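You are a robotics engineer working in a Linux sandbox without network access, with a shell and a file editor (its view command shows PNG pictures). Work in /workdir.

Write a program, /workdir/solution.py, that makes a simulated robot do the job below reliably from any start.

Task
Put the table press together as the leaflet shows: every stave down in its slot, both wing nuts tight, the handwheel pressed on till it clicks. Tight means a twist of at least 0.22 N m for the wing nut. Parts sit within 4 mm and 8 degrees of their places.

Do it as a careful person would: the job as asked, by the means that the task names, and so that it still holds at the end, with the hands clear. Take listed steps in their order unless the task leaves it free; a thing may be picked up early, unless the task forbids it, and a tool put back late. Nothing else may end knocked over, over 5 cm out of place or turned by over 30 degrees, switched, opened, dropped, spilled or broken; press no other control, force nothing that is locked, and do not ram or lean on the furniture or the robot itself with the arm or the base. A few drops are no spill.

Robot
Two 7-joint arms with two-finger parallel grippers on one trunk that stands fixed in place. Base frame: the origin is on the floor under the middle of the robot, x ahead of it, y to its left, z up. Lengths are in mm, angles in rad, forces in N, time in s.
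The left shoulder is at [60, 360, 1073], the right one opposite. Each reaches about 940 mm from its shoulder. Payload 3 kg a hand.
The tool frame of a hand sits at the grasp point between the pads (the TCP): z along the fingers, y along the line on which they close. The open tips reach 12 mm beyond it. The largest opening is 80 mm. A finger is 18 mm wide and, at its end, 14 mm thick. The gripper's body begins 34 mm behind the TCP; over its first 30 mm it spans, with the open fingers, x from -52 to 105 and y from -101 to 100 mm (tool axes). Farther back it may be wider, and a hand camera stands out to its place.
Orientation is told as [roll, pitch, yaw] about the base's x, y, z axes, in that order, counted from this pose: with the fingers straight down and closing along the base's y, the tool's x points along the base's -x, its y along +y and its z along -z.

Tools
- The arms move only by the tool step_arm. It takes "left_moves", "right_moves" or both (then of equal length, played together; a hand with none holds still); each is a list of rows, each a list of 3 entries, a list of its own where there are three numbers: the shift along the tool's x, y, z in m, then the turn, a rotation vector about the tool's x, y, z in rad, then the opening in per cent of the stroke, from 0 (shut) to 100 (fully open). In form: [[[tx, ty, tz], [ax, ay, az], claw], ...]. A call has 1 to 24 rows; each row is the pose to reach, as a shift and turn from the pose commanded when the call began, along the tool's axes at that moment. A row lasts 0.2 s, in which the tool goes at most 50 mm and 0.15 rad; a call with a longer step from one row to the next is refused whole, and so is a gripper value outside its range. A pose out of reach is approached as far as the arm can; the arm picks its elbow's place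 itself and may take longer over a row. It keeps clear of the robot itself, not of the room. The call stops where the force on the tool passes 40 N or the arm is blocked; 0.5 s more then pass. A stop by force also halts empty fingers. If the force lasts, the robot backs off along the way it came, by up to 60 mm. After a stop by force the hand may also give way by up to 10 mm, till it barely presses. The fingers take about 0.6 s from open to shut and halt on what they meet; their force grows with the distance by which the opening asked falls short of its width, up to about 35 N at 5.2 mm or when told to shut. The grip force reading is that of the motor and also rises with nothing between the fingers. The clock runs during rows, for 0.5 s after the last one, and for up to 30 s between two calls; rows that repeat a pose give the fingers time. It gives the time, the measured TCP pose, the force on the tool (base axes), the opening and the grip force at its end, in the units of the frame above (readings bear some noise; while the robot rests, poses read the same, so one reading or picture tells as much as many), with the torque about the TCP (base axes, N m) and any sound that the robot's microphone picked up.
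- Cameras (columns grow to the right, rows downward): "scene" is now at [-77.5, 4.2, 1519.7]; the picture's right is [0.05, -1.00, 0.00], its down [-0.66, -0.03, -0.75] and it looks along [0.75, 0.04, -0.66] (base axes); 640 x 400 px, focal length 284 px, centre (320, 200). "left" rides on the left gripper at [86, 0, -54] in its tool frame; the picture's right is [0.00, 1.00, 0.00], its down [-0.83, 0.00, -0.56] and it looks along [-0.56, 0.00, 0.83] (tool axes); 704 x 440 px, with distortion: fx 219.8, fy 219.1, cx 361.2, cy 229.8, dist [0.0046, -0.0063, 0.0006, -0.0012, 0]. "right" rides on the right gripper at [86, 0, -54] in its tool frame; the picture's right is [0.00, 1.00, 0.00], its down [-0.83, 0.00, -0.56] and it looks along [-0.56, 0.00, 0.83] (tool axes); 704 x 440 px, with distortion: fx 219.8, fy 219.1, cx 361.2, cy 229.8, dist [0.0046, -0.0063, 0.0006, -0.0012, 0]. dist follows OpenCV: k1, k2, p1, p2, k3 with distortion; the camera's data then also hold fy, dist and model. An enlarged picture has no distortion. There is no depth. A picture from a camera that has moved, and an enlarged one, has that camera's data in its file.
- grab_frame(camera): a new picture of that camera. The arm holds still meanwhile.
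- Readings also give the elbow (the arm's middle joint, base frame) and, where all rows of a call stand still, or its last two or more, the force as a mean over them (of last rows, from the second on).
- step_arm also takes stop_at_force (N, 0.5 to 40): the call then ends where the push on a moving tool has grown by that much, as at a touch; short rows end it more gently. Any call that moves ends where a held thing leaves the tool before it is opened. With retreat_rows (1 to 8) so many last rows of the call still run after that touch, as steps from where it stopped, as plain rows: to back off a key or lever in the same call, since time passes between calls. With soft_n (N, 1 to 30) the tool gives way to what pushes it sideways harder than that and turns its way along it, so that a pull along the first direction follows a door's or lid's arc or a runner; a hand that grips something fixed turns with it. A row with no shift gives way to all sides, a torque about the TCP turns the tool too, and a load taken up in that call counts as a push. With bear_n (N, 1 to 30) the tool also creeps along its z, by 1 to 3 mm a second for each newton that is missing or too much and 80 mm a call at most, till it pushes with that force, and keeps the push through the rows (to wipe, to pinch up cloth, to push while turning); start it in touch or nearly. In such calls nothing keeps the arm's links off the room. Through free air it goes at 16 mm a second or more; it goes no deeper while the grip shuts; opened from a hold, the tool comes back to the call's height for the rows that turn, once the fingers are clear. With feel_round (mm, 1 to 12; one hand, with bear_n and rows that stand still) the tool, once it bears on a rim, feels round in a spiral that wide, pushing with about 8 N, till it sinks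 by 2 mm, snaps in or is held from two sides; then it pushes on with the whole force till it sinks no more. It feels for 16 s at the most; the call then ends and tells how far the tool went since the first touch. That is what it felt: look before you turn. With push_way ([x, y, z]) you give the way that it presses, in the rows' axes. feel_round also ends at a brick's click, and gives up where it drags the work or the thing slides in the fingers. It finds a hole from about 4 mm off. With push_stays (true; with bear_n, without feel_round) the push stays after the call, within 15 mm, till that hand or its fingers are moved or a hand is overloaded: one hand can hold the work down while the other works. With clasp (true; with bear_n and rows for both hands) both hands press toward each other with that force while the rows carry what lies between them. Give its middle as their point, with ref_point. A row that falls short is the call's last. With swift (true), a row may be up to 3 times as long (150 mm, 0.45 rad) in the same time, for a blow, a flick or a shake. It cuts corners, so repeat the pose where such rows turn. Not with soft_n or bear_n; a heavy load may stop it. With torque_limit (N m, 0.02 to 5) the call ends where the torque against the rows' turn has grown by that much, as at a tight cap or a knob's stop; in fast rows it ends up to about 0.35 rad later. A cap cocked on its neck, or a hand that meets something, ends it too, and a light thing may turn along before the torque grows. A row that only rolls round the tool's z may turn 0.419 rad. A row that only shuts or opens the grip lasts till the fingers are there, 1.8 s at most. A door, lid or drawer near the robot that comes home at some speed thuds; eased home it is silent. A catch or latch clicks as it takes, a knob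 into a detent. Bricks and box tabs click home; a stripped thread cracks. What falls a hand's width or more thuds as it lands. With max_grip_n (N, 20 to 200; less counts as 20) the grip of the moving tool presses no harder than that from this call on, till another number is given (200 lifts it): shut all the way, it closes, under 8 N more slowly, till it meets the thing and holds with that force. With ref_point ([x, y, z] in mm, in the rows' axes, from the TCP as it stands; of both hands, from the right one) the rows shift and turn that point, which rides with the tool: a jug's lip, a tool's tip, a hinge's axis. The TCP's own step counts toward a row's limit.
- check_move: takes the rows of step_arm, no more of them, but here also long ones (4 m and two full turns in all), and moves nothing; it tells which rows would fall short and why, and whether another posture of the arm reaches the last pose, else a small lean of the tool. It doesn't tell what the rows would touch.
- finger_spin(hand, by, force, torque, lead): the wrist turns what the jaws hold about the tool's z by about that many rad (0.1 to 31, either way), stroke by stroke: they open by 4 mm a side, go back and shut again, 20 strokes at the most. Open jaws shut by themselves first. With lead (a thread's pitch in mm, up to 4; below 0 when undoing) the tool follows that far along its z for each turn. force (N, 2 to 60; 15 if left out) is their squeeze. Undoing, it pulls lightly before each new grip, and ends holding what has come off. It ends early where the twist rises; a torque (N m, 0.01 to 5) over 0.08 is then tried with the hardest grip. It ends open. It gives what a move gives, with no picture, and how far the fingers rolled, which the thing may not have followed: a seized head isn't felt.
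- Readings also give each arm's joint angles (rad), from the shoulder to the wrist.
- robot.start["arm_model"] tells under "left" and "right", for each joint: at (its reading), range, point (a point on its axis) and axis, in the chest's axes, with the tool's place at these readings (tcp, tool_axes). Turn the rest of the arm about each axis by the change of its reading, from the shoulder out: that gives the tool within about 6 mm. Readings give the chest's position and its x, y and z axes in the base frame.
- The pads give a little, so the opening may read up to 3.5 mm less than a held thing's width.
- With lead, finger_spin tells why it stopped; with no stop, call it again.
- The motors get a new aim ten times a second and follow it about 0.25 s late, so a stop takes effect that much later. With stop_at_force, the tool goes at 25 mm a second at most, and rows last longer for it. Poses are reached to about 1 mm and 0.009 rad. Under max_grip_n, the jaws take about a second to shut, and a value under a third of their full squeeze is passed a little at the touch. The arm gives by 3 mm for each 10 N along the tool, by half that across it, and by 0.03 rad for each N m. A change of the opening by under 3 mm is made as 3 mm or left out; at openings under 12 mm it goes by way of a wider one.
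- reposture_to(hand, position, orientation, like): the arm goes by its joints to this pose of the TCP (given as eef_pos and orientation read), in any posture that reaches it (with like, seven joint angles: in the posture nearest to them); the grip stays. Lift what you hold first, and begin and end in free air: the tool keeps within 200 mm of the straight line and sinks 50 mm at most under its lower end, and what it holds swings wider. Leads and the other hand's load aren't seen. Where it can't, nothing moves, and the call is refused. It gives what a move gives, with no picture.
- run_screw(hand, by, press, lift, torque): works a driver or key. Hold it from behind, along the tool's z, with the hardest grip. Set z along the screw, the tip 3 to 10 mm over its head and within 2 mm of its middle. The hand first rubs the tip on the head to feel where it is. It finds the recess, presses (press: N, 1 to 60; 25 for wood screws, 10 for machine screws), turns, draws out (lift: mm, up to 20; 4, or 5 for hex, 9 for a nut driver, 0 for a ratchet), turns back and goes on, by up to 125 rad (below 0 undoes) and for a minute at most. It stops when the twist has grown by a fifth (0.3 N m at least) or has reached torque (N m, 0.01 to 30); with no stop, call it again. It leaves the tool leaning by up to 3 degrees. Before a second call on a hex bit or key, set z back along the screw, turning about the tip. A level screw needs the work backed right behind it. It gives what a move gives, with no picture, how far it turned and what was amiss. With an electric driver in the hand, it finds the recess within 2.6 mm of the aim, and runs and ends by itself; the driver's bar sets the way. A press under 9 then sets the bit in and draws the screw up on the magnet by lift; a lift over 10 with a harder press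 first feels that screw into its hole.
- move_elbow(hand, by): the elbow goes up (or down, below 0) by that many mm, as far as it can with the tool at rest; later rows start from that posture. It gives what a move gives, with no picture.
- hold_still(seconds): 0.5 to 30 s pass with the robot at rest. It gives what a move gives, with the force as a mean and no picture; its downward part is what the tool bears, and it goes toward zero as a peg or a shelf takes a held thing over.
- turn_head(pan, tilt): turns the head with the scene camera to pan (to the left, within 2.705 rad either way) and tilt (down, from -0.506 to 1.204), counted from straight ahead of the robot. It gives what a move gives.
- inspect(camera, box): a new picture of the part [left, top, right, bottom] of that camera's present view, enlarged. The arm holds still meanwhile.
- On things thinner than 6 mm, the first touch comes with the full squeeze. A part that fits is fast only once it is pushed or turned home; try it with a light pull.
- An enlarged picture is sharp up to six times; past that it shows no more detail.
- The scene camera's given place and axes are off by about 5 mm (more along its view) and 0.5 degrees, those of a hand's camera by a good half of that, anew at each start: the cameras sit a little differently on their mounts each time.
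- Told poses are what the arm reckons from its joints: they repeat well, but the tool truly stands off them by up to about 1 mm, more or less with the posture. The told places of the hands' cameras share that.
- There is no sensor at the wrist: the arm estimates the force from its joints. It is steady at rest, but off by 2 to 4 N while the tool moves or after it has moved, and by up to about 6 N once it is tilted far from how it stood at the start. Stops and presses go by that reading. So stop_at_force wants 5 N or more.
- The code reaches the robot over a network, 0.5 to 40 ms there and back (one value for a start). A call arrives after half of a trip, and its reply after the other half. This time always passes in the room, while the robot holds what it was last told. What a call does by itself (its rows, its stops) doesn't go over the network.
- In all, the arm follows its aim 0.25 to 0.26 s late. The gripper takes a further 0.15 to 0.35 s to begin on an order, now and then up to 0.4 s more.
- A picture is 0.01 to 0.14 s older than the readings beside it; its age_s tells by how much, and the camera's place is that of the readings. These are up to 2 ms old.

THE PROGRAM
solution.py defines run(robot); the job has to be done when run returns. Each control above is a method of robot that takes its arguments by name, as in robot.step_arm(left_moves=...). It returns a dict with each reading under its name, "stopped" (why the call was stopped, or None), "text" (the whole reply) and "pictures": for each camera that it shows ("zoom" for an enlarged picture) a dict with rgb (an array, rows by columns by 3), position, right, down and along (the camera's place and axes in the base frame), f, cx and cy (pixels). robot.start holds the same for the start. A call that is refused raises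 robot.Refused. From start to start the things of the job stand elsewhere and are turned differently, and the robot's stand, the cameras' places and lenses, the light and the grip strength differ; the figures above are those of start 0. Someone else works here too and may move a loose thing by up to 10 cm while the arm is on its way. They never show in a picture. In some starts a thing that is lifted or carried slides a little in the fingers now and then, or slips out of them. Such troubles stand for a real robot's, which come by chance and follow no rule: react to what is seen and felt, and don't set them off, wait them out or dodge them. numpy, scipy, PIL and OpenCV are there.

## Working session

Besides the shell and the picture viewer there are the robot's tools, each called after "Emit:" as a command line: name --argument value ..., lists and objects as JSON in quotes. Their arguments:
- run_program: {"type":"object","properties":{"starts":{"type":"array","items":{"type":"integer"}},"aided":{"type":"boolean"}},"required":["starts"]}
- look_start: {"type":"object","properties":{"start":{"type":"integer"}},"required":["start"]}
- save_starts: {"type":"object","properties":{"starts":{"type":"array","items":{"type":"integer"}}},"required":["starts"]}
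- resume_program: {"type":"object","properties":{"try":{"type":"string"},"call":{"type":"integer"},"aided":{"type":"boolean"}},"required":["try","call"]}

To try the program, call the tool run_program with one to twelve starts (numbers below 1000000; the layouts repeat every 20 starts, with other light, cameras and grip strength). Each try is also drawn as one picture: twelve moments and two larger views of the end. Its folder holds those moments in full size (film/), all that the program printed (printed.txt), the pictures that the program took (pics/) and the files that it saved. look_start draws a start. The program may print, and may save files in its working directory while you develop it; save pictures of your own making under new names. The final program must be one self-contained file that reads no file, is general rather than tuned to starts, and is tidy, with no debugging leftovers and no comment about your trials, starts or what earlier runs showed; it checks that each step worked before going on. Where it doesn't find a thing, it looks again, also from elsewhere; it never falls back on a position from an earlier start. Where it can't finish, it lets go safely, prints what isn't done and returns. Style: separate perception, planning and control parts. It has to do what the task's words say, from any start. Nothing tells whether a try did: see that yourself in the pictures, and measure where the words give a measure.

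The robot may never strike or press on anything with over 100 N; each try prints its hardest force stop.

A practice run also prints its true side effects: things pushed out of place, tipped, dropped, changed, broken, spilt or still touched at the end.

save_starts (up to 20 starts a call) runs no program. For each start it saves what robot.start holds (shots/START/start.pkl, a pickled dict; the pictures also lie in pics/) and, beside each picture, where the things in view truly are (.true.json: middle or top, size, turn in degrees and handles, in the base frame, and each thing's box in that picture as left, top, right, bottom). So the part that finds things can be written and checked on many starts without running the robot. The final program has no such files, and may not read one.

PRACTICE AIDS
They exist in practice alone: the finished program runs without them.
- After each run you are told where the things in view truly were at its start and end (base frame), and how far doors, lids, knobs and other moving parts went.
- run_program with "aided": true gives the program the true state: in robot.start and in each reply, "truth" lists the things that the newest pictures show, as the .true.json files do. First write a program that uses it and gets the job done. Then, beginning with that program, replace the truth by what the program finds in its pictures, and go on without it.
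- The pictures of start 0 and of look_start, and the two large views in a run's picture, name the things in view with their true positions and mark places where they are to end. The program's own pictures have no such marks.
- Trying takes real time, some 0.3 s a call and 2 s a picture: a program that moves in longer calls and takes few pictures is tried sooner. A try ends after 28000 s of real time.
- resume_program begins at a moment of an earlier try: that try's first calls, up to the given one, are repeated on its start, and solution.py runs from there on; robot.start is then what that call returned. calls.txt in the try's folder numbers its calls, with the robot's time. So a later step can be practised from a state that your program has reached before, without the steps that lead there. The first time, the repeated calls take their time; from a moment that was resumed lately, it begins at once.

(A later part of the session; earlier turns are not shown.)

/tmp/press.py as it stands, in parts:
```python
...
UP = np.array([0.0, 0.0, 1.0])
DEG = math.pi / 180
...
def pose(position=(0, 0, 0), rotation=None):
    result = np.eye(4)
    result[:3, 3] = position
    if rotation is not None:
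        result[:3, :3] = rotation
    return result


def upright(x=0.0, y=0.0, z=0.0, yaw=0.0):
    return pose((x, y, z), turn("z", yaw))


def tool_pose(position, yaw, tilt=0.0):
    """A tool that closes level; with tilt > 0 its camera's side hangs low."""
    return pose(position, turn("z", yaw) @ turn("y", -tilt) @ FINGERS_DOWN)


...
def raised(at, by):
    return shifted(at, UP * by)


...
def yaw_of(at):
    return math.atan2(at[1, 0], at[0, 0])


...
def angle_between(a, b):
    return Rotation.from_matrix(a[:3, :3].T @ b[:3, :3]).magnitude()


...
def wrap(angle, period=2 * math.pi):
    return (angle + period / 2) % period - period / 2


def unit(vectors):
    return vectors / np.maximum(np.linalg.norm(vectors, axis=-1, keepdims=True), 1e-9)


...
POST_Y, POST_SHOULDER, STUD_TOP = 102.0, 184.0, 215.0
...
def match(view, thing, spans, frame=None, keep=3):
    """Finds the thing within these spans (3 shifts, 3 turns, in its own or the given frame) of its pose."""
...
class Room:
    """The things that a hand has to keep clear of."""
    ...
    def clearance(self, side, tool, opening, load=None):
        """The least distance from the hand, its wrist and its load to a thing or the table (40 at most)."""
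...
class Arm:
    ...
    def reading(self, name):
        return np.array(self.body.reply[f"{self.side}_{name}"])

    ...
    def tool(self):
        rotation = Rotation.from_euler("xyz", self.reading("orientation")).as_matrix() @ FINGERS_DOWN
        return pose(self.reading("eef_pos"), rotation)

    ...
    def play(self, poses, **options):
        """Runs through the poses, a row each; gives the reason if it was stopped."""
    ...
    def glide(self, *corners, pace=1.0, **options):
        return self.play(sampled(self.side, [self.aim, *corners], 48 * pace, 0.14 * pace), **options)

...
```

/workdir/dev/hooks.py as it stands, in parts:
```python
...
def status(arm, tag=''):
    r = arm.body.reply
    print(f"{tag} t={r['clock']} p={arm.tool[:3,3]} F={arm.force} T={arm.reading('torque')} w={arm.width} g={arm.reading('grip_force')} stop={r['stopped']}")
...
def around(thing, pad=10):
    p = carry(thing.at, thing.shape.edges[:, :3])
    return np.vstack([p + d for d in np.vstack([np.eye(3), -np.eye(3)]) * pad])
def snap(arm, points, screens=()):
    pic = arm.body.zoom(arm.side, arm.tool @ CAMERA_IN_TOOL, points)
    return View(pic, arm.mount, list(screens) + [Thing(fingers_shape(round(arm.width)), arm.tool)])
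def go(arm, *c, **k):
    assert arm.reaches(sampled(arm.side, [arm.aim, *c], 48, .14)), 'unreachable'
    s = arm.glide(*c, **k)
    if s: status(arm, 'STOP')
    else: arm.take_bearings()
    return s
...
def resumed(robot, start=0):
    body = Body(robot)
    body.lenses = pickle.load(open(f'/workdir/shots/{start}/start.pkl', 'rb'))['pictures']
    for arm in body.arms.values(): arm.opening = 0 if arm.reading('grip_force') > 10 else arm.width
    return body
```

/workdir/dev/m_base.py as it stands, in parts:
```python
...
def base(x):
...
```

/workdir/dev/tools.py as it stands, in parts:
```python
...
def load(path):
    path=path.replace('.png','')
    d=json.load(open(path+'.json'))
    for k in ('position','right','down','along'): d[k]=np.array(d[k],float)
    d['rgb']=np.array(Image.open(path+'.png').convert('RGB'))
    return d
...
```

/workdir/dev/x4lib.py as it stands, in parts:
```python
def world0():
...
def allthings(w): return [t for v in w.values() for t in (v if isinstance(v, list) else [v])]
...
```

```bash
cd /workdir; cat src/c_planning.py
```

```text
# =============================================================================
# Planning: what an arm can reach, and what it would hit
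# =============================================================================

SHOULDERS = {"left": np.array([60.0, 360.0, 1073.0]), "right": np.array([60.0, -360.0, 1073.0])}
ARM_LENGTH, HAND_LENGTH, WRIST_OFFSET = 719.3, 207.0, 88.0
ROLL_MIDDLE = {"left": -45 * DEG, "right": 45 * DEG}
ROLL_RANGE = 164 * DEG


def wrist_of(side, tool):
    """The middle of the wrist, and the direction from the hand's axis to it."""
    axis = tool[:3, 2]
    flange = tool[:3, 3] - HAND_LENGTH * axis
    home = (SHOULDERS[side] - flange) * (1, 1, 0)
    inward = unit(home - (home @ axis) * axis)
    return flange + WRIST_OFFSET * inward, inward


def roll_of(side, tool):
    """The angle of the arm's last joint, counted from the middle of its range."""
    inward = wrist_of(side, tool)[1]
    return wrap(math.atan2(inward @ tool[:3, 1], inward @ tool[:3, 0]) - ROLL_MIDDLE[side])


def reach_left(side, tool):
    """How many mm the arm could still stretch at this pose; below 0 if it can't take the pose."""
    stretch = np.linalg.norm(wrist_of(side, tool)[0] - SHOULDERS[side])
    return min(ARM_LENGTH - stretch, stretch - 300, (ROLL_RANGE - abs(roll_of(side, tool))) / DEG - 8)


def between(side, start, end, shares):
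    """Poses on the way between two, turning the way round that the last joint allows."""
    def parts(tool):
        swing = Rotation.align_vectors([tool[:3, 2]], [-UP])[0]
        yaw = yaw_of(swing.inv().as_matrix() @ tool[:3, :3] @ FINGERS_DOWN)
        out = tool[:3, 3] - HAND_LENGTH * tool[:3, 2] - SHOULDERS[side]
        likely = math.atan2(out[1], out[0]) + ROLL_MIDDLE[side] + roll_of(side, tool)
        return np.r_[tool[:3, 3], swing.as_rotvec(), likely + wrap(yaw - likely)]

    first, last = parts(start), parts(end)
    mixed = first + np.outer(shares, last - first)
    turns = Rotation.from_rotvec(mixed[:, 3:6]) * Rotation.from_rotvec(np.outer(mixed[:, 6], UP))
    return [pose(p, r @ FINGERS_DOWN) for p, r in zip(mixed[:, :3], turns.as_matrix())]


def sampled(side, corners, shift, angle):
    """Poses along a way through these corners, at most a shift and an angle apart."""
    poses = []
    for start, end in zip(corners, corners[1:]):
        probe = between(side, start, end, np.linspace(0, 1, 5))
        turned = 4 * max(angle_between(a, b) for a, b in zip(probe, probe[1:]))
        count = math.ceil(max(gap_between(start, end) / shift, turned / angle, 1e-6))
        poses += between(side, start, end, np.arange(1, count + 1) / count)
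    return poses


@dataclass
class Load:
    """A part in a hand, with its pose in the tool's frame."""
    thing: Thing
    grip: np.ndarray


class Room:
    """The things that a hand has to keep clear of."""

    def __init__(self, things):
        self.balls = np.vstack([thing.balls() for thing in things])

    def clearance(self, side, tool, opening, load=None):
        """The least distance from the hand, its wrist and its load to a thing or the table (40 at most)."""
        hand = hand_shape(round(opening))
        points, radii = self.balls[:, :3], self.balls[:, 3]
        local = carry(inverse(tool), points)
        near = (np.abs(local - (25, 0, -120)) < (125, 150, 175)).all(1)
        gaps = [40.0, carry(tool, hand.balls[:, :3])[:, 2].min() - TABLE]
        if near.any():
            gaps.append((hand.distance(local[near]) - radii[near]).min())
        wrist, inward = wrist_of(side, tool)
        high = points[:, 2] > wrist[2] - 130
        if high.any():
            across = 70 * np.cross(tool[:3, 2], inward)
            home = unit(SHOULDERS[side] - wrist)
            centres = wrist + np.array([-across, 0 * across, across, 70 * home, 140 * home])
            gaps.append((cdist(centres, points[high]) - radii[high]).min() - 54)
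        if load:
            at = tool @ load.grip
            local = carry(inverse(at), points)
            near = np.linalg.norm(local, axis=1) < 170
            gaps.append(carry(at, load.thing.shape.balls[:, :3])[:, 2].min() - TABLE)
            if near.any():
                gaps.append((load.thing.shape.distance(local[near]) - radii[near]).min())
        return min(gaps)

    def routes(self, side, start, end, opening, load=None):
        """Free ways from one pose to another, as lists of corners; the short ones come first."""
        wanted = [min(22.0, self.clearance(side, p, opening, load) - 1.5) for p in (start, end)]
        least_reach = min(4.0, reach_left(side, start) - 1, reach_left(side, end) - 1)

        def free(corners):
            poses = sampled(side, [start, *corners], 18, 0.1)
            if any(reach_left(side, p) < least_reach for p in poses):
                return False
            for p in poses[len(poses) // 2:] + poses[:len(poses) // 2]:
                away = [max(gap_between(p, q) + 100 * angle_between(p, q) - 50, 0) for q in (start, end)]
                if self.clearance(side, p, opening, load) < min(22.0, *(w + 0.1 * a for w, a in zip(wanted, away))):
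                    return False
            return True

        def homeward(tool, by):
            return shifted(tool, by * unit((SHOULDERS[side] - tool[:3, 3]) * (1, 0.5, 0)))

        if free([end]):
            yield [end]
        top = max(start[2, 3], end[2, 3])
        for rise, back in sorted(product((0, 40, 85, 140), (0, 50, 120, 200)), key=sum):
            first, last = (raised(p, top + rise - p[2, 3]) for p in (start, end))
            middle = homeward(between(side, first, last, [0.5])[0], back)
            ways = [[first, middle, last, end]]
            if back:
                ways += [[homeward(first, back), homeward(last, back), end],
                         [first, homeward(first, back), homeward(last, back), last, end],
                         [first, shifted(first, (-back, 0, 0)), shifted(last, (-back, 0, 0)), last, end]]
            yield from filter(free, ways)


@dataclass
class Grip:
    """A way to hold a part: the tool's pose in the part's frame, and the opening to approach with."""
    tool: np.ndarray
    opening: float
    width: float
    cost: float = 0.0


@dataclass
class Goal:
    """The pose in which a part is let go, and how far it comes straight down to that."""
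    at: np.ndarray
    drop: float
    cost: float = 0.0
    mouth: np.ndarray = None
    lean: float = 0.0


@dataclass
class Transfer:
    side: str
    thing: Thing
    start: np.ndarray
    grip: Grip
    goal: Goal
    cost: float


def column_cost(room, side, tool, opening, height):
    """The cost of coming straight down to a pose: it grows as reach or clearance get scarce."""
    poses = [raised(tool, h) for h in (0, height, 12, *np.arange(30, height - 10, 25))]
    reach = min(reach_left(side, p) for p in poses[:2])
    if reach < 6:
        return math.inf
    gap = 40.0
    for p in poses:
        gap = min(gap, room.clearance(side, p, opening))
        if gap < 2:
            return math.inf
    return 30 / (gap - 1) + 40 / reach


def nudge_pose(room, side, tool, goal):
    """The pose and opening in which loosened fingers have stood a leaning stave upright in its slot."""
    local = inverse(goal.mouth) @ tool
    way = math.copysign(1, goal.lean)
    for more in np.arange(0, 20, 3) * DEG:
        slant = abs(goal.lean) + more
        opening = 9 * math.cos(slant) + 24 * math.sin(slant) + 4.5
        rotation = turn("x", -way * more) @ local[:3, :3]
        tips = np.array([[x, math.copysign(opening / 2, way * rotation[1, 1]), 12] for x in (-9, 9)]) @ rotation.T
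        tip = tips[tips[:, 2].argmin()]
        result = goal.mouth @ pose((local[0, 3], way * 4.5 - tip[1], 71 - tip[2]), rotation)
        cost = column_cost(room, side, result, opening, 40)
        if cost < math.inf:
            return result, opening, cost + more / DEG / 4
    return None, 0, math.inf


def goal_cost(room, side, grip, goal):
    tool = goal.at @ grip.tool
    cost = goal.cost + column_cost(room, side, tool, grip.opening, goal.drop)
    if goal.lean and cost < math.inf:
        cost += nudge_pose(room, side, tool, goal)[2]
    return cost


def cheapest(options, cost_of, floor_of, ceiling=math.inf):
    """The option of least cost, and that cost; floor_of gives a quick lower bound."""
    best = None, math.inf
    for option in sorted(options, key=floor_of):
        if floor_of(option) >= min(best[1], ceiling):
            break
        cost = cost_of(option)
        if cost < best[1]:
            best = option, cost
    return best


def plan_transfer(things, thing, starts, grips, goals, lift, sides=tuple(SHOULDERS), ceiling=math.inf):
    """The best arm and grip to take a part, from one of its like poses, to one of the goals."""
    room = Room([other for other in things if other is not thing])
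    best = None
    for grip, side in product(sorted(grips, key=lambda g: g.cost), sides):
        if grip.cost + 2 >= ceiling:
            break
        reached = [at for at in starts if reach_left(side, at @ grip.tool) >= 6]
        if not reached:
            continue
        goal, placing = cheapest(goals, lambda g: goal_cost(room, side, grip, g), lambda g: g.cost + 1.5,
                                 ceiling - grip.cost)
        if grip.cost + placing >= ceiling:
            continue
        start, taking = cheapest(reached, lambda at: column_cost(room, side, at @ grip.tool, grip.opening, lift)
                                 + abs(roll_of(side, at @ grip.tool) - roll_of(side, goal.at @ grip.tool)) / 2,
                                 lambda at: 1.5)
        if grip.cost + placing + taking < ceiling:
            ceiling = grip.cost + placing + taking
            best = Transfer(side, thing, start, grip, goal, ceiling)
    return best


def spun(at, count):
    """The poses in which a part with this many like sides looks the same."""
    return [at @ upright(yaw=k * 2 * math.pi / count) for k in range(count)]


def tilts(most, step=5):
    return np.arange(-most, most + 1, step) * DEG


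def over_tip(tip_height, tilt):
    """The TCP's height at which the lowest corner of the fingertips has this height."""
    return tip_height + 12 * math.cos(tilt) + 9 * abs(math.sin(tilt))


def stave_grips():
    return [Grip(tool_pose((-4 * math.sin(t) * back, 0, 94), 0, t), 19, 9, abs(t) / DEG / 8 + back / 2)
            for t in tilts(60) for back in (0, 1) if abs(t) > 30 * DEG or not back]


def stave_goals(seat, depth):
    """Upright and home; or, for more reach, leaning with only its foot in the slot."""
    mouth = raised(seat, depth)
    goals = [Goal(at, 115, 0, mouth) for at in spun(seat, 2)]
    for lean in np.outer((-1, 1), np.arange(9, 28, 3) * DEG).ravel():
        leaning = mouth @ pose((0, 0, -3), turn("x", -lean))
        goals += [Goal(at, 100, 4 + abs(lean) / DEG / 3, mouth, lean) for at in spun(leaning, 2)]
    return goals


def plate_grips():
    return [Grip(tool_pose((0, 0, over_tip(12.5, t)), 0, t), 32, 18, abs(t) / DEG / 6) for t in tilts(50)]


def hoop_grips():
    return [Grip(tool_pose((0, 73.5, over_tip(19.5, t)), flip, t), 15, 3, abs(t) / DEG / 3)
            for t in tilts(35) for flip in (0, math.pi)]


def head_grips():
    return [Grip(tool_pose((0, 0, 88), yaw * DEG, t), 34, 14, abs(t) / DEG / 6)
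            for t in tilts(50) for yaw in range(0, 180, 15)]


def washer_grips():
    return [Grip(tool_pose((0, 0, over_tip(-3 - 5 * abs(math.sin(t)), t)), 0, t), 38, 26, abs(t) / DEG / 6)
            for t in tilts(40)]


def nut_grips():
    return [Grip(tool_pose((0, 0, over_tip(2.5 - 4 * abs(math.sin(t)), t)), 0, t), 30, 18, abs(t) / DEG / 4)
            for t in tilts(35)]


def wheel_grips():
    return [Grip(tool_pose((0, 0, over_tip(13, t)), 0, t), 38, 26, abs(t) / DEG / 5) for t in tilts(45)]
```

```bash
cd /workdir; cat dev/build.py dev/hooks.py dev/x4lib.py dev/x6lib.py dev/x7.py
```

```text
"""python3 dev/build.py [experiment.py]: writes solution.py; also writes /tmp/press.py (library only)."""
import sys,glob
lib=''.join(open(f).read() for f in sorted(glob.glob('/workdir/src/[a-z]_*.py')))
open('/tmp/press.py','w').write(lib)
if len(sys.argv)>1:
    if sys.argv[1]=='-': sys.exit()
    lib+='\n\n'+open('/workdir/dev/hooks.py').read()+'\n\n'+''.join(open(a).read()+'\n' for a in sys.argv[1:])
open('/workdir/solution.py','w').write(lib)
import time, pickle
np.set_printoptions(precision=2, suppress=True, linewidth=170)
def show(at): return f"{at[:3,3]} r{np.degrees(Rotation.from_matrix(at[:3,:3]).as_euler('xyz'))}"
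def err(a, b):
    return f"d{a[:3,3]-b[:3,3]} mrad{Rotation.from_matrix(a[:3,:3]@b[:3,:3].T).as_rotvec()*1e3}"
def status(arm, tag=''):
    r = arm.body.reply
    print(f"{tag} t={r['clock']} p={arm.tool[:3,3]} F={arm.force} T={arm.reading('torque')} w={arm.width} g={arm.reading('grip_force')} stop={r['stopped']}")
def look_pose(target, dist, az, el):
    R = tool_pose((0,0,0), az*DEG, (55.77-el)*DEG)
    c = R @ CAMERA_IN_TOOL
    return shifted(R, np.array(target) - c[:3,2]*dist - c[:3,3])
def around(thing, pad=10):
    p = carry(thing.at, thing.shape.edges[:, :3])
    return np.vstack([p + d for d in np.vstack([np.eye(3), -np.eye(3)]) * pad])
def snap(arm, points, screens=()):
    pic = arm.body.zoom(arm.side, arm.tool @ CAMERA_IN_TOOL, points)
    return View(pic, arm.mount, list(screens) + [Thing(fingers_shape(round(arm.width)), arm.tool)])
def go(arm, *c, **k):
    assert arm.reaches(sampled(arm.side, [arm.aim, *c], 48, .14)), 'unreachable'
    s = arm.glide(*c, **k)
    if s: status(arm, 'STOP')
    else: arm.take_bearings()
    return s
def calib(arm, base, views=((0,55),(-70,60),(20,42))):
    vs = []
    for az, el in views:
        go(arm, look_pose(base.place + (0,0,50), 300, az, el))
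        vs.append(snap(arm, carry(base.at, np.array([[x,y,50] for x in (-100,100) for y in (-120,120)]))))
    at, arm.mount = calibrate(vs, base)
    print('calib', arm.side, show(at), show(arm.mount))
    return at

def centred(grip):
    """A stave's pose between flat pads."""
    y = np.array([0, math.copysign(1, grip[1, 1]), 0]); z = unit(grip[:3, 2] * (1, 0, 1))
    return pose(grip[:3, 3] * (1, 0, 1), np.c_[np.cross(y, z), y, z])
def ring_points(base, r=75, z=50): return carry(base.at, np.array([[x,y,z] for x in (-r,r) for y in (-r,r)]))
def pick_stave(L, rack, staves, k, tilt=0, flip=0, height=94):
    grp = Thing(RACK.joined([(STAVE, RACK_PLACES[i]) for i in staves]), rack.at)
    go(L, rack.at @ RACK_PLACES[k] @ tool_pose((0,0,height+45), flip, tilt))
    v = snap(L, around(grp)); m = match(v, grp, (8,8,2,.01,.01,.06)); print('rack', show(m.at), m.support, m.count, m.doubt)
    rack.at = m.at; at = rack.at @ RACK_PLACES[k]
    G = at @ tool_pose((0,0,height), flip, tilt)
    L.opening = 22; L.play([raised(G, 25)]*3); L.glide(G, pace=.3)
    L.set_opening(0); status(L, 'grip')
    grip = centred(inverse(L.tool) @ at); staves.remove(k)
    go(L, raised(G, 30), pace=.4); go(L, raised(G, 125))
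    held = Thing(STAVE, L.tool @ grip)
    v = snap(L, around(held)); m = match(v, held, (3,.6,3,.02,.05,.03), L.tool)
    print('grip', show(grip), '->', show(inverse(L.tool) @ m.at), m.support, m.count, m.doubt)
    return grip, inverse(L.tool) @ m.at
def resumed(robot, start=0):
    body = Body(robot)
    body.lenses = pickle.load(open(f'/workdir/shots/{start}/start.pkl', 'rb'))['pictures']
    for arm in body.arms.values(): arm.opening = 0 if arm.reading('grip_force') > 10 else arm.width
    return body
def world0():
    w = {}
    w['base'] = Thing(BASE, upright(790, 50.7, 741)); w['rack'] = Thing(RACK, upright(680.3, 350, 740.7, 5.4*DEG))
    w['staves'] = [Thing(STAVE, w['rack'].at @ p) for p in RACK_PLACES]
    w['plate'] = Thing(PLATE, upright(911, 445, 741)); w['hoop'] = Thing(HOOP, upright(866, 246, 741))
    w['head'] = Thing(HEAD, upright(886, -135, 741, -13*DEG))
    w['board'] = Thing(BOARD, upright(644, -273, 741, 13*DEG) @ upright(35, -32))
    w['washers'] = [Thing(WASHER, w['board'].at @ p) for p in WASHER_PEGS]; w['nuts'] = [Thing(NUT, w['board'].at @ p) for p in NUT_PEGS]
    w['wheel'] = Thing(WHEEL, upright(657.9, 26.2, 741))
    return w
def allthings(w): return [t for v in w.values() for t in (v if isinstance(v, list) else [v])]
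PARK = {'left': tool_pose((420, 470, 1120), 0), 'right': tool_pose((420, -470, 1120), 0)}
def travel(arm, things, end, load=None):
    room = Room([t for t in things if not load or t is not load.thing])
    for corners in room.routes(arm.side, arm.aim, end, max(arm.opening, arm.width), load):
        if arm.reaches(sampled(arm.side, [arm.aim, *corners], 48, .14)):
            s = arm.glide(*corners)
            if s: status(arm, 'STOP'); raise Setback(s)
            arm.take_bearings(); return
    raise Setback('no route')
def take(body, things, t, lift):
    arm = body.arms[t.side]; grasp = t.start @ t.grip.tool; arm.opening = t.grip.opening
    travel(arm, things, raised(grasp, lift))
    v = snap(arm, around(t.thing, 15), things)
    m = match(v, t.thing, (6, 6, 2, .01, .01, .1 if t.thing.shape in (HEAD, NUT, WHEEL) else .01)); print('found', show(m.at), m.support, m.count, m.doubt)
    grasp = m.at @ inverse(t.thing.at) @ grasp
    arm.glide(raised(grasp, lift * .7)); s = arm.glide(grasp, pace=.1, stop_at_force=12); status(arm, 'down')
    arm.set_opening(0); status(arm, 'grip')
    arm.glide(raised(grasp, 15), pace=.15); arm.glide(raised(grasp, lift), pace=.5); status(arm, 'lift')
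    load = Load(t.thing, inverse(t.grip.tool)); check_load(arm, things, load)
    return arm, load
def check_load(arm, things, load, v=None):
    load.thing.at = arm.tool @ load.grip
    v = v or snap(arm, around(load.thing, 10), things)
    m = match(v, load.thing, (3, 1, 3, .03, .08, .08 if load.thing.shape in (HEAD, NUT) else .01), arm.tool)
    print('held', show(inverse(load.thing.at) @ m.at), m.support, m.count, m.doubt)
    load.grip = inverse(arm.tool) @ m.at; load.thing.at = m.at
def lower(arm, load, goal, mouth, depth, force=8):
    T = goal @ inverse(load.grip); p = load.grip[:3, 3]
    arm.glide(raised(T, mouth + 4), pace=.3); arm.bring(p, goal[:3, 3] + UP * (mouth + 3))
    print('above', show(inverse(goal) @ arm.tool @ load.grip))
    top = arm.tool
    arm.glide(raised(top, -depth - 3), pace=.035, stop_at_force=force); status(arm, 'lowered')
    print('now', show(inverse(goal) @ arm.tool @ load.grip))
def find_nut(arm, things, nut, stud, tag):
    v = snap(arm, around(nut, 15), things); m = match(v, nut, (1.5, 1.5, 6, .03, .03, 1.6))
    print(tag, show(inverse(stud) @ m.at), m.support, m.count); nut.at = m.at
def orbit(stud, R, angle, z, rho=12):
    """closed fingers beside the hub; angle = world direction from the stud"""
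    d = np.array([math.cos(angle), math.sin(angle), 0])
    x, y = unit(R[:, 0] * (1, 1, 0)), R[:, 1]
    u, v = abs(d @ x), abs(d @ y)
    rs = np.linspace(10, 40, 301)
    gap = np.hypot(np.maximum(rs * u - 9, 0), np.maximum(rs * v - 14, 0))
    r = rs[np.argmax(gap >= rho)]
    return pose(stud[:3, 3] + r * d + UP * z - 12 * R[:, 2], R)
def run(robot):
    body = resumed(robot); L, R = body.arms['left'], body.arms['right']
    w = world0(); things = allthings(w); base = w['base']; nut = w['nuts'][1]
    L.mount, R.mount, BL, base.at, nut.at, w['head'].at = pickle.load(open('/workdir/runs/014_start0/state.pkl', 'rb'))
    arm = R; stud = base.at @ upright(0, -POST_Y, 204); w['washers'][1].at = raised(stud, -4); arm.opening = 0
    rot = arm.aim[:3, :3]; a0 = yaw_of(nut.at) + 60 * DEG; rho = 15
    start = orbit(stud, rot, a0, 8, rho)
    go(arm, raised(start, 25)); arm.glide(start, pace=.1, stop_at_force=10); status(arm)
    for k in range(1, 30):
        arm.play([orbit(stud, rot, a0 - (k - f) * 7 * DEG, 8, rho) for f in (.67, .33, 0, 0, 0)])
        F = arm.force; r = arm.tool[:3, 3] - stud[:3, 3]; tau = arm.reading('torque')[2] + np.cross(r, F)[2] / 1000
        v = snap(arm, around(nut, 15), things); m = match(v, nut, (1, 1, 1, .02, .02, .25)); nut.at = m.at
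        n = nut.at[:3, 1]
        print(k*7, f'nut {yaw_of(nut.at)/DEG:.0f} ({m.support:.2f}) tau {tau:.2f} Fn {F@n:.1f}', F, (arm.tool - arm.aim)[:2, 3], body.reply['stopped'], [l for l in body.reply['text'].split('\n') if 'sound' in l or 'hear' in l or 'micro' in l])
        if body.reply['stopped']: break
```

```bash
cd /workdir; cat dev/x6.py dev/x5.py dev/x3.py; cat dev/layouts.py; cat /tmp/t4.py; cat dev/viz.py dev/tools.py
```

```text
def run(robot):
    body = resumed(robot); L, R = body.arms['left'], body.arms['right']
    w = world0(); things = allthings(w); base = w['base']
    L.mount, R.mount, BL, base.at, grip, w['head'].at = pickle.load(open('/workdir/runs/013_start0/state.pkl', 'rb'))
    arm = R; nut = w['nuts'][1]; nut.at = arm.tool @ grip; stud = base.at @ upright(0, -POST_Y, 204)
    w['washers'][1].at = raised(stud, -4)
    arm.set_opening(30); arm.glide(raised(arm.aim, 35), pace=.3)
    rot = tool_pose((0,0,0), 50*DEG, 10*DEG)[:3,:3]
    look = pose(stud[:3,3] + UP * 62, rot); arm.opening = 0; go(arm, look)
    find_nut(arm, things, nut, stud, 'nut')
    for turns in (1, 2, 2, 2, 2):
        a0 = yaw_of(nut.at) + math.pi / 2; z = nut.place[2] - stud[2, 3] + 9 - turns * .6
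        start = orbit(stud, rot, a0, z)
        go(arm, raised(start, 25)); arm.glide(start, pace=.1, stop_at_force=10)
        s = arm.play([orbit(stud, rot, a0 - k * math.pi / 12, z) for k in range(1, 24 * turns + 1)], stop_at_force=10); status(arm, 'cranked')
        arm.glide(raised(arm.aim, 25), pace=.4); go(arm, look); find_nut(arm, things, nut, stud, 'nut')
        if s: break
    pickle.dump((L.mount, R.mount, BL, base.at, nut.at, w['head'].at), open('state.pkl', 'wb'))
def run(robot):
    body = resumed(robot); L, R = body.arms['left'], body.arms['right']
    w = world0(); things = allthings(w); base = w['base']
    L.mount, R.mount, BL, base.at, _, _ = pickle.load(open('/workdir/runs/012_start0/state.pkl', 'rb'))
    arm = R; top = arm.tool; z0 = top[2, 3]; status(arm)
    for amp in (1.0, 1.6, 2.2):
        rows = []
        for k in range(24):
            r = amp * math.sin(k * math.pi / 4 * 1.0); a = k * math.pi / 12
            rows.append(pose(top[:3,3] + (r*math.cos(a), r*math.sin(a), -2), turn('z', amp / 100 * math.sin(k * 1.1)) @ top[:3,:3]))
        arm.play(rows); status(arm, f'wiggle {amp}')
        if arm.tool[2, 3] < z0 - 1.5: break
    arm.glide(raised(top, -20), pace=.035, stop_at_force=10); status(arm, 'down')
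    arm.set_opening(34); arm.glide(raised(arm.aim, 50), pace=.5); w['head'].at = base.at @ upright(z=158)
    v = snap(arm, around(w['head'], 10), things); m = match(v, w['head'], (2,2,8,.03,.03,.03)); print('head', show(inverse(base.at) @ m.at), m.support, m.count)
    at = base.at @ upright(0, -POST_Y, 200)
    t = plan_transfer(things, w['washers'][1], spun(w['washers'][1].at, 12), washer_grips(), [Goal(a, 40) for a in spun(raised(at, 6), 24)], 40, ('right',))
    print(show(t.grip.tool), t.cost)
    arm, load = take(body, things, t, 40)
    travel(arm, things, raised(t.goal.at, 20) @ inverse(load.grip), load)
    load.thing.at = arm.tool @ load.grip
    v = snap(arm, around(load.thing, 35), things); check_load(arm, things, load, v)
    lower(arm, load, t.goal.at, 9, 9)
    arm.set_opening(t.grip.opening); arm.glide(raised(arm.aim, 40), pace=.5); load.thing.at = at
    v = snap(arm, around(load.thing, 20), things); m = match(v, load.thing, (2,2,8,.03,.03,.01)); print('washer', show(inverse(base.at) @ m.at), m.support, m.count)
    at = base.at @ upright(0, -POST_Y, 215)
    t = plan_transfer(things, w['nuts'][1], spun(w['nuts'][1].at, 2), nut_grips(), [Goal(a, 30) for a in spun(at, 24)], 40, ('right',))
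    print(show(t.grip.tool), t.cost, show(t.goal.at))
    arm, load = take(body, things, t, 40)
    travel(arm, things, raised(t.goal.at, 12) @ inverse(load.grip), load)
    load.thing.at = arm.tool @ load.grip
    v = snap(arm, around(load.thing, 25), things); check_load(arm, things, load, v)
    pickle.dump((L.mount, R.mount, BL, base.at, load.grip, w['head'].at), open('state.pkl', 'wb'))
    lower(arm, load, t.goal.at, 0, 12, 6)
    snap(arm, around(load.thing, 15))
def lean_insert(L, base, placed, bearing, grip, lean, final, flip):
    slot = base.at @ slot_place(bearing) @ upright(z=RING_TOP - SLOT_FLOOR)     # y inward, origin in the mouth
    def entry(depth):
        return slot @ pose((0, 0.15, 0), turn('x', -lean)) @ upright(z=-depth, yaw=flip)
    go(L, raised(L.aim, 20), raised(entry(0), 95) @ inverse(grip), raised(entry(-3), 8) @ inverse(grip))
    held = Thing(STAVE, L.tool @ grip)
    v = snap(L, np.vstack([around(held, 5), ring_points(base)]), [held, base] + placed)
    m = match(v, held, (2,.6,2,.02,.03,.03), L.tool); print('held', show(inverse(L.tool) @ m.at), m.support, m.count, m.doubt)
    m = match(v, base, (2,2,2,.01,.01,.01)); print('base', show(m.at), m.support, m.count); base.at = m.at
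    slot = base.at @ slot_place(bearing) @ upright(z=RING_TOP - SLOT_FLOOR)
    foot = grip[:3, 3]
    L.bring(foot, entry(-4)[:3, 3]); print('start', carry(inverse(slot) @ L.tool, foot))
    top = L.tool; f0 = L.force; axis = entry(0)[:3, 2]
    for d in (7, 9, 11):
        L.glide(shifted(top, -axis * d), pace=.03)
        print(d, carry(inverse(slot) @ L.tool, foot), L.force - f0, L.reading('torque'), L.width)
    opening = 9*math.cos(final) + 24*math.sin(final) + 4
    L.set_opening(opening); status(L, 'open'); snap(L, np.vstack([around(held, 5), ring_points(base)]))
    rel = inverse(slot) @ L.tool
    rot = turn('x', -(final - lean)) @ rel[:3, :3]
    tip = np.array([0, math.copysign(opening / 2, rot[1, 1]), 12])
    end = slot @ pose(np.array([rel[0, 3], 4.5, 72]) - rot @ tip, rot)
    print('reach', reach_left('left', top), reach_left('left', end))
    go(L, end, pace=.08); status(L, 'pushed'); snap(L, np.vstack([around(held, 5), ring_points(base)]))
    go(L, shifted(end, -end[:3, 2] * 40), pace=.5)
    goal = base.at @ slot_place(bearing); st = Thing(STAVE, goal)
    v = snap(L, around(st, 20), [base] + placed); m = match(v, st, (2,2,12,.05,.03,.03)); print('seated', show(inverse(goal) @ m.at), m.support, m.count, m.doubt)
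    placed.append(st)
    go(L, shifted(L.aim, (-40, 0, 80)))
def run(robot):
    body = Body(robot); L, R = body.arms['left'], body.arms['right']
    go(R, tool_pose((400,-450,1150), 0))
    L.mount, B, _, RA = pickle.load(open('/workdir/runs/010_start0/state.pkl', 'rb'))
    base = Thing(BASE, B); rack = Thing(RACK, RA); staves = list(range(12)); placed = []
    for k, bearing, lean, final in ((0, 0, 12, 18), (1, 30, 20, 28), (2, -30, 25, 30)):
        g0, grip = pick_stave(L, rack, staves, k)
        lean_insert(L, base, placed, bearing, grip, lean*DEG, final*DEG, math.pi)
import sys,json,glob; sys.path.insert(0,'/workdir/dev')
from viz import *
BASES=[(789.5,50.4),(786,44),(810,38),(780,-16),(786,106),(828,-6),(798,-108),(786,56),(820,-58),(780,56),(764,48),(784,-50),(800,-2),(780,-56),(776,6),(774,92),(800,-104),(778,72),(790,-86),(788,-100)]
def truth(n):
    out={}
    for f in glob.glob(f'/workdir/shots/{n}/pics/*.true.json'):
        d=json.load(open(f)); d=d if isinstance(d,list) else d['things']
        for t in d: out[(t['name'],tuple(t['centre']))]=t
    return list(out.values())
if __name__=='__main__':
    for n in range(20):
        T=truth(n); st=np.array([t['centre'] for t in T if t['name']=='stave'])
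        print(n,BASES[n],len(st),st.mean(0)[:2].round() if len(st) else '',[(t['name'][:6],t['centre'][:2],t['yaw']) for t in T if t['name']!='stave'])
def layout(n):
    T=truth(n); g=lambda nm:[t for t in T if t['name']==nm]
    st=g('stave'); c=np.mean([t['centre'] for t in st],0); yaw=wrap((st[0]['yaw']+90)*DEG,math.pi)
    w={}
    w['base']=Thing(BASE,upright(*BASES[n],740)); w['rack']=Thing(RACK,upright(c[0],c[1],740,yaw))
    w['staves']=[Thing(STAVE,w['rack'].at@p) for p in RACK_PLACES]
    w['plate']=Thing(PLATE,upright(*g('strainer plate')[0]['centre'][:2],740)); w['hoop']=Thing(HOOP,upright(*g('hoop')[0]['centre'][:2],740))
    h=g('press head')[0]; w['head']=Thing(HEAD,upright(*h['centre'][:2],740,(h['yaw']+90)*DEG))
    a=g('washer')[0]; yaw=(a['yaw']+90)*DEG
    w['board']=Thing(BOARD,upright(*a['centre'][:2],740,yaw)@upright(35,-32))
    w['washers']=[Thing(WASHER,w['board'].at@p) for p in WASHER_PEGS]; w['nuts']=[Thing(NUT,w['board'].at@p) for p in NUT_PEGS]
    w['wheel']=Thing(WHEEL,upright(BASES[n][0]-150,BASES[n][1]-20,740))
    return w
def allthings(w): return [t for v in w.values() for t in (v if isinstance(v,list) else [v])]
import sys; sys.path.insert(0,'/workdir/dev')
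from layouts import *
def d(t):
    if t is None: return 'NONE'
    return f"{t.side[0]}{np.degrees(math.acos(-t.grip.tool[2,2])):.0f}/{t.goal.lean/DEG:.0f}({t.cost:.0f})"
for n in map(int,sys.argv[1:]):
    t0=time.time(); w=layout(n); things=allthings(w); B=w['base'].at; out=[]
    def do(name,th,starts,grips,goals,lift,final):
        t=plan_transfer(things,th,starts,grips,goals,lift); out.append(name+':'+d(t)); th.at=final
    at=B@upright(z=PLATE_FLOOR); do('plate',w['plate'],spun(w['plate'].at,24),plate_grips(),[Goal(a,60) for a in spun(at,36)],40,at)
    left=list(w['staves'])
    for b in (0,30,-30,60,-60,-90,90,120,-120,150,-150,180):
        best=None
        for st in left[:4]:
            t=plan_transfer(things,st,spun(st.at,2),stave_grips(),stave_goals(B@slot_place(b),18),115,ceiling=best.cost-1 if best else math.inf)
            best=t or best
        out.append(f'{b}:'+d(best)); st=best.thing if best else left[0]; st.at=B@slot_place(b); left.remove(st)
    at=B@upright(z=SLOT_FLOOR+100-HOOP_LEDGE); do('hoop',w['hoop'],spun(w['hoop'].at,24),hoop_grips(),[Goal(a,60) for a in spun(at,36)],50,at)
    at=B@upright(z=POST_SHOULDER-BEAM_LOW); do('head',w['head'],spun(w['head'].at,2),head_grips(),[Goal(a,60) for a in spun(at,2)],60,at)
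    for k,y in enumerate((102,-102)):
        at=B@upright(0,y,200); do('wash',w['washers'][k],spun(w['washers'][k].at,12),washer_grips(),[Goal(a,40) for a in spun(raised(at,6),24)],40,at)
    for k,y in enumerate((102,-102)):
        at=B@upright(0,y,214); do('nut',w['nuts'][k],spun(w['nuts'][k].at,2),nut_grips(),[Goal(a,30) for a in spun(at,24)],40,at)
    at=B@upright(z=258); do('wheel',w['wheel'],spun(w['wheel'].at,12),wheel_grips(),[Goal(a,30) for a in spun(at,24)],40,at)
    print(n,' '.join(out),f'{time.time()-t0:.0f}s',flush=True)
import sys; sys.path.insert(0,'/tmp'); sys.path.insert(0,'/workdir/dev')
from press import *
from tools import load
from PIL import Image
import time
np.set_printoptions(precision=2,suppress=True,linewidth=170)
def overlay(view,pairs,rot=True):
    im=np.clip(view.image,0,255).astype('u1').copy()
    for thing,at in pairs:
        p,w=view.edges_of(thing,at)
        if len(p)==0: continue
        u=view.project(p); al=unit(view.project(p+w)-u)
        off,st=view.nearest_edges(u,al,3)
        for q,o,s in zip(u,off,st):
            cv2.circle(im,(int(q[0]*16),int(q[1]*16)),18,(0,255,0) if s>1 and abs(o)<1.2 else (0,128,255),-1,cv2.LINE_AA,4)
    return im[::-1,::-1] if rot else im
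def sheet(ims,out='/tmp/a.png',cols=2,s=1):
    ims=[cv2.resize(i,None,fx=s,fy=s,interpolation=cv2.INTER_AREA) for i in ims]
    h=max(i.shape[0] for i in ims); w=max(i.shape[1] for i in ims)
    W=np.zeros((h*((len(ims)+cols-1)//cols),w*cols,3),'u1')
    for k,i in enumerate(ims): W[k//cols*h:k//cols*h+i.shape[0],k%cols*w:k%cols*w+i.shape[1]]=i
    Image.fromarray(W).save(out)
def show(at): return f"{at[:3,3]} r{np.degrees(Rotation.from_matrix(at[:3,:3]).as_euler('xyz'))}"
import json, numpy as np, cv2
from PIL import Image
def load(path):
    path=path.replace('.png','')
    d=json.load(open(path+'.json'))
    for k in ('position','right','down','along'): d[k]=np.array(d[k],float)
    d['rgb']=np.array(Image.open(path+'.png').convert('RGB'))
    return d
def ray(p,u,v):
    d=p['along']+p['right']*(u-p['cx'])/p['f']+p['down']*(v-p['cy'])/p.get('fy',p['f'])
    return d/np.linalg.norm(d)
def tri(obs):
    A=np.zeros((3,3)); b=np.zeros(3)
    for p,u,v in obs:
        d=ray(p,u,v); M=np.eye(3)-np.outer(d,d); A+=M; b+=M@p['position']
    X=np.linalg.solve(A,b)
    return X,[round(float(np.linalg.norm(np.cross(ray(p,u,v),X-p['position']))),1) for p,u,v in obs]
def onz(p,u,v,z):
    d=ray(p,u,v); return p['position']+d*(z-p['position'][2])/d[2]
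def onplane(p,u,v,P,n):
    d=ray(p,u,v); return p['position']+d*((np.array(P)-p['position'])@n)/(d@n)
```

View /workdir/start0/pics/000_scene.png

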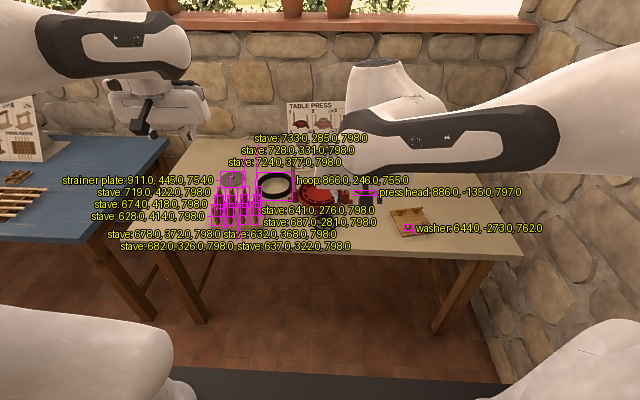

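```bash
cd /workdir; cat > dev/x8.py <<'E'
def fork(stud, lean, yaw, z=6):
    R = Rotation.from_rotvec(lean).as_matrix() @ tool_pose((0,0,0), yaw)[:3,:3]
    return pose(stud[:3,3] + UP * z - 12 * R[:, 2], R)
def run(robot):
    body = resumed(robot); L, R = body.arms['left'], body.arms['right']
    w = world0(); things = allthings(w); base = w['base']; nut = w['nuts'][1]
    L.mount, R.mount, BL, base.at, nut.at, w['head'].at = pickle.load(open('/workdir/runs/014_start0/state.pkl', 'rb'))
    arm = R; stud = base.at @ upright(0, -POST_Y, 204); w['washers'][1].at = raised(stud, -4)
    y0 = wrap(yaw_of(nut.at), math.pi); print('nut', y0 / DEG)
    lean = np.cross(UP, unit(np.array([-.5, -1, 0]))) * 19 * DEG
    room = Room([t for t in things if t is not nut and t is not w['washers'][1]])
    print([round(room.clearance('right', fork(stud, lean, y0 - k * DEG), 23), 1) for k in range(0, 180, 10)])
    arm.opening = 23
    start = fork(stud, lean, y0 - 10 * DEG)
    go(arm, raised(start, 35)); arm.glide(start, pace=.1, stop_at_force=10); status(arm)
    for k in range(1, 24):
        arm.play([fork(stud, lean, y0 - (10 + (k - f) * 7) * DEG) for f in (.67, .33, 0, 0, 0)])
        F = arm.force; r = arm.tool[:3, 3] - stud[:3, 3]; tau = arm.reading('torque')[2] + np.cross(r, F)[2] / 1000
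        text, stop = body.reply['text'], body.reply['stopped']
        v = snap(arm, around(nut, 15), things); m = match(v, nut, (1, 1, 1, .02, .02, .25)); nut.at = m.at
        print(10 + k*7, f'nut {yaw_of(nut.at)/DEG:.0f} ({m.support:.2f} {m.count}) tau {tau:.2f} lag {angle_between(arm.tool, arm.aim)/DEG:.1f} w {arm.width}', F, stop, [l for l in text.split('\n') if 'sound' in l or 'hear' in l or 'micro' in l])
        if stop or 'crack' in text: break
    print(text)
E
python3 dev/build.py dev/x4lib.py dev/x6lib.py dev/x8.py
```

```text
(no output)
```

Emit:
resume_program --try "014_start0" --call 103

```text
start 0: the program ran to its end; ended at 197 s after 41 calls; force stops 0; side effects: torchietto nut is still touched; picture: runs/017_start0/film.png
truly, at the start (base frame, mm): strainer plate middle [911.0, 445.0, 754.0], turned 148.0 degrees; hoop middle [866.0, 246.0, 755.0], turned 92.0 degrees; press head middle [886.0, -135.0, 797.0], turned -103.0 degrees; stave middle [628.0, 414.0, 798.0], turned -85.0 degrees; stave middle [632.0, 368.0, 798.0], turned -85.0 degrees; stave middle [637.0, 322.0, 798.0], turned -85.0 degrees; stave middle [641.0, 276.0, 798.0], turned -85.0 degrees; stave middle [674.0, 418.0, 798.0], turned -85.0 degrees; stave middle [678.0, 372.0, 798.0], turned -85.0 degrees; stave middle [682.0, 326.0, 798.0], turned -85.0 degrees; stave middle [687.0, 281.0, 798.0], turned -85.0 degrees; stave middle [719.0, 422.0, 798.0], turned -85.0 degrees; stave middle [724.0, 377.0, 798.0], turned -85.0 degrees; stave middle [728.0, 331.0, 798.0], turned -85.0 degrees; stave middle [733.0, 285.0, 798.0], turned -85.0 degrees; washer middle [644.0, -273.0, 762.0], turned -77.0 degrees
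truly, at the end (base frame, mm): strainer plate middle [911.0, 445.0, 754.0], turned 148.0 degrees; hoop middle [866.0, 246.0, 755.0], turned 92.0 degrees; press head middle [790.0, 51.0, 955.0], turned -90.0 degrees; stave middle [628.0, 414.0, 798.0], turned -85.0 degrees; stave middle [632.0, 368.0, 798.0], turned -85.0 degrees; stave middle [637.0, 322.0, 798.0], turned -85.0 degrees; stave middle [641.0, 276.0, 798.0], turned -85.0 degrees; stave middle [674.0, 418.0, 798.0], turned -85.0 degrees; stave middle [678.0, 372.0, 798.0], turned -85.0 degrees; stave middle [682.0, 326.0, 798.0], turned -85.0 degrees; stave middle [687.0, 281.0, 798.0], turned -85.0 degrees; stave middle [719.0, 422.0, 798.0], turned -85.0 degrees; stave middle [724.0, 377.0, 798.0], turned -85.0 degrees; stave middle [728.0, 331.0, 798.0], turned -85.0 degrees; stave middle [733.0, 285.0, 798.0], turned -85.0 degrees; washer middle [644.0, -273.0, 762.0], turned -77.0 degrees
=[-0.11 -0.13 -0.02] w=23.0 g=0.1 stop=None
17 nut -150 (0.92 81) tau -0.02 lag 0.4 w 23.0 [-1.8  1.8  0.8] None []
24 nut -150 (0.91 79) tau 0.05 lag 0.3 w 23.0 [-0.7  0.8  0.7] None []
31 nut -150 (0.91 65) tau -0.05 lag 0.3 w 23.0 [-1.7  1.1  0.9] None []
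38 nut -150 (0.90 62) tau -0.08 lag 0.4 w 23.0 [-1.4 -0.5  1.3] None []
45 nut -155 (0.89 67) tau 0.09 lag 0.5 w 20.9 [-4.8 -1.3  1.6] None []
52 nut -162 (0.88 63) tau 0.13 lag 0.5 w 21.2 [-5.2 -0.7  1.9] None []
59 nut -169 (0.93 62) tau 0.11 lag 0.8 w 21.6 [-5.3  2.3  2.2] None []
66 nut -174 (0.96 64) tau 0.26 lag 0.9 w 22.4 [-5.8  0.7  1.4] None []
73 nut 174 (0.92 67) tau 0.03 lag 0.4 w 23.2 [-1.6  2.8  3.5] None []
80 nut 174 (0.94 72) tau 0.29 lag 0.9 w 25.5 [-2.5  3.9  3.7] None []
87 nut 173 (0.88 68) tau 0.58 lag 1.5 w 27.5 [-6.7  4.4  3.8] None []
94 nut 168 (0.90 69) tau 0.78 lag 2.0 w 27.8 [-8.2  1.8  4.6] None []
101 nut 164 (0.91 75) tau 0.89 lag 1.9 w 28.3 [-12.8   3.    3.5] None []
108 nut 163 (0.91 65) tau 0.60 lag 1.3 w 27.1 [-16.5   5.6   5. ] None []
115 nut 163 (0.91 67) tau 0.47 lag 1.5 w 27.8 [-18.8   7.4   3.6] None []
122 nut 162 (0.88 50) tau 0.38 lag 2.0 w 28.5 [-10.8  14.6   2.8] None []
129 nut 161 (0.88 50) tau 0.57 lag 1.8 w 29.0 [-9.6 17.9  4.6] None []
136 nut 161 (0.87 54) tau 0.24 lag 1.8 w 28.8 [-4.4 23.1  3.6] None []
143 nut 161 (0.87 46) tau 0.09 lag 0.0 w 22.6 [-1.4  5.2  1.6] stopped in row 5 (right hand): the held thing left the tool; the commanded pose is now the measured one []
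clock: 196.5
left_eef_pos: [515.2, 387.7, 1183.7]
left_orientation: [0.0, 0.0, 0.0]
left_wrist_force: [0.8, 0.9, 3.0]
left_mean force: [-0.24, -0.73, 3.21]
left_torque: [0.0, 0.22, 0.07]
left_gripper_width: 80.0
left_grip_force: 0.0
left_joint angles: [-0.012, -0.332, -0.042, 2.133, -0.014, 1.339, -0.049]
left_elbow: [35.1, 363.0, 1398.9]
right_eef_pos: [789.2, -40.5, 968.9]
right_orientation: [0.033, 0.344, -1.95]
right_wrist_force: [-1.4, 5.2, 1.6]
right_mean force: [13.91, 27.94, 6.57]
right_torque: [-0.11, -0.31, 0.08]
right_gripper_width: 22.6
right_grip_force: 0.1
right_joint angles: [0.536, 0.782, -0.232, 1.257, 0.497, 0.902, 2.075]
right_elbow: [310.0, -234.0, 1239.9]
right joints allow a turn about the tool's z of: [0.0, -6.283]
chest position: [-0.1, 0.1, 1072.9]
chest axes: [[1.0, -0.0001, 0.0], [0.0001, 1.0, -0.0002], [0.0, 0.0002, 1.0]]
head pan, tilt: [0.049, 0.724]
stopped in row 5 (right hand): the held thing left the tool; the commanded pose is now the measured one
```

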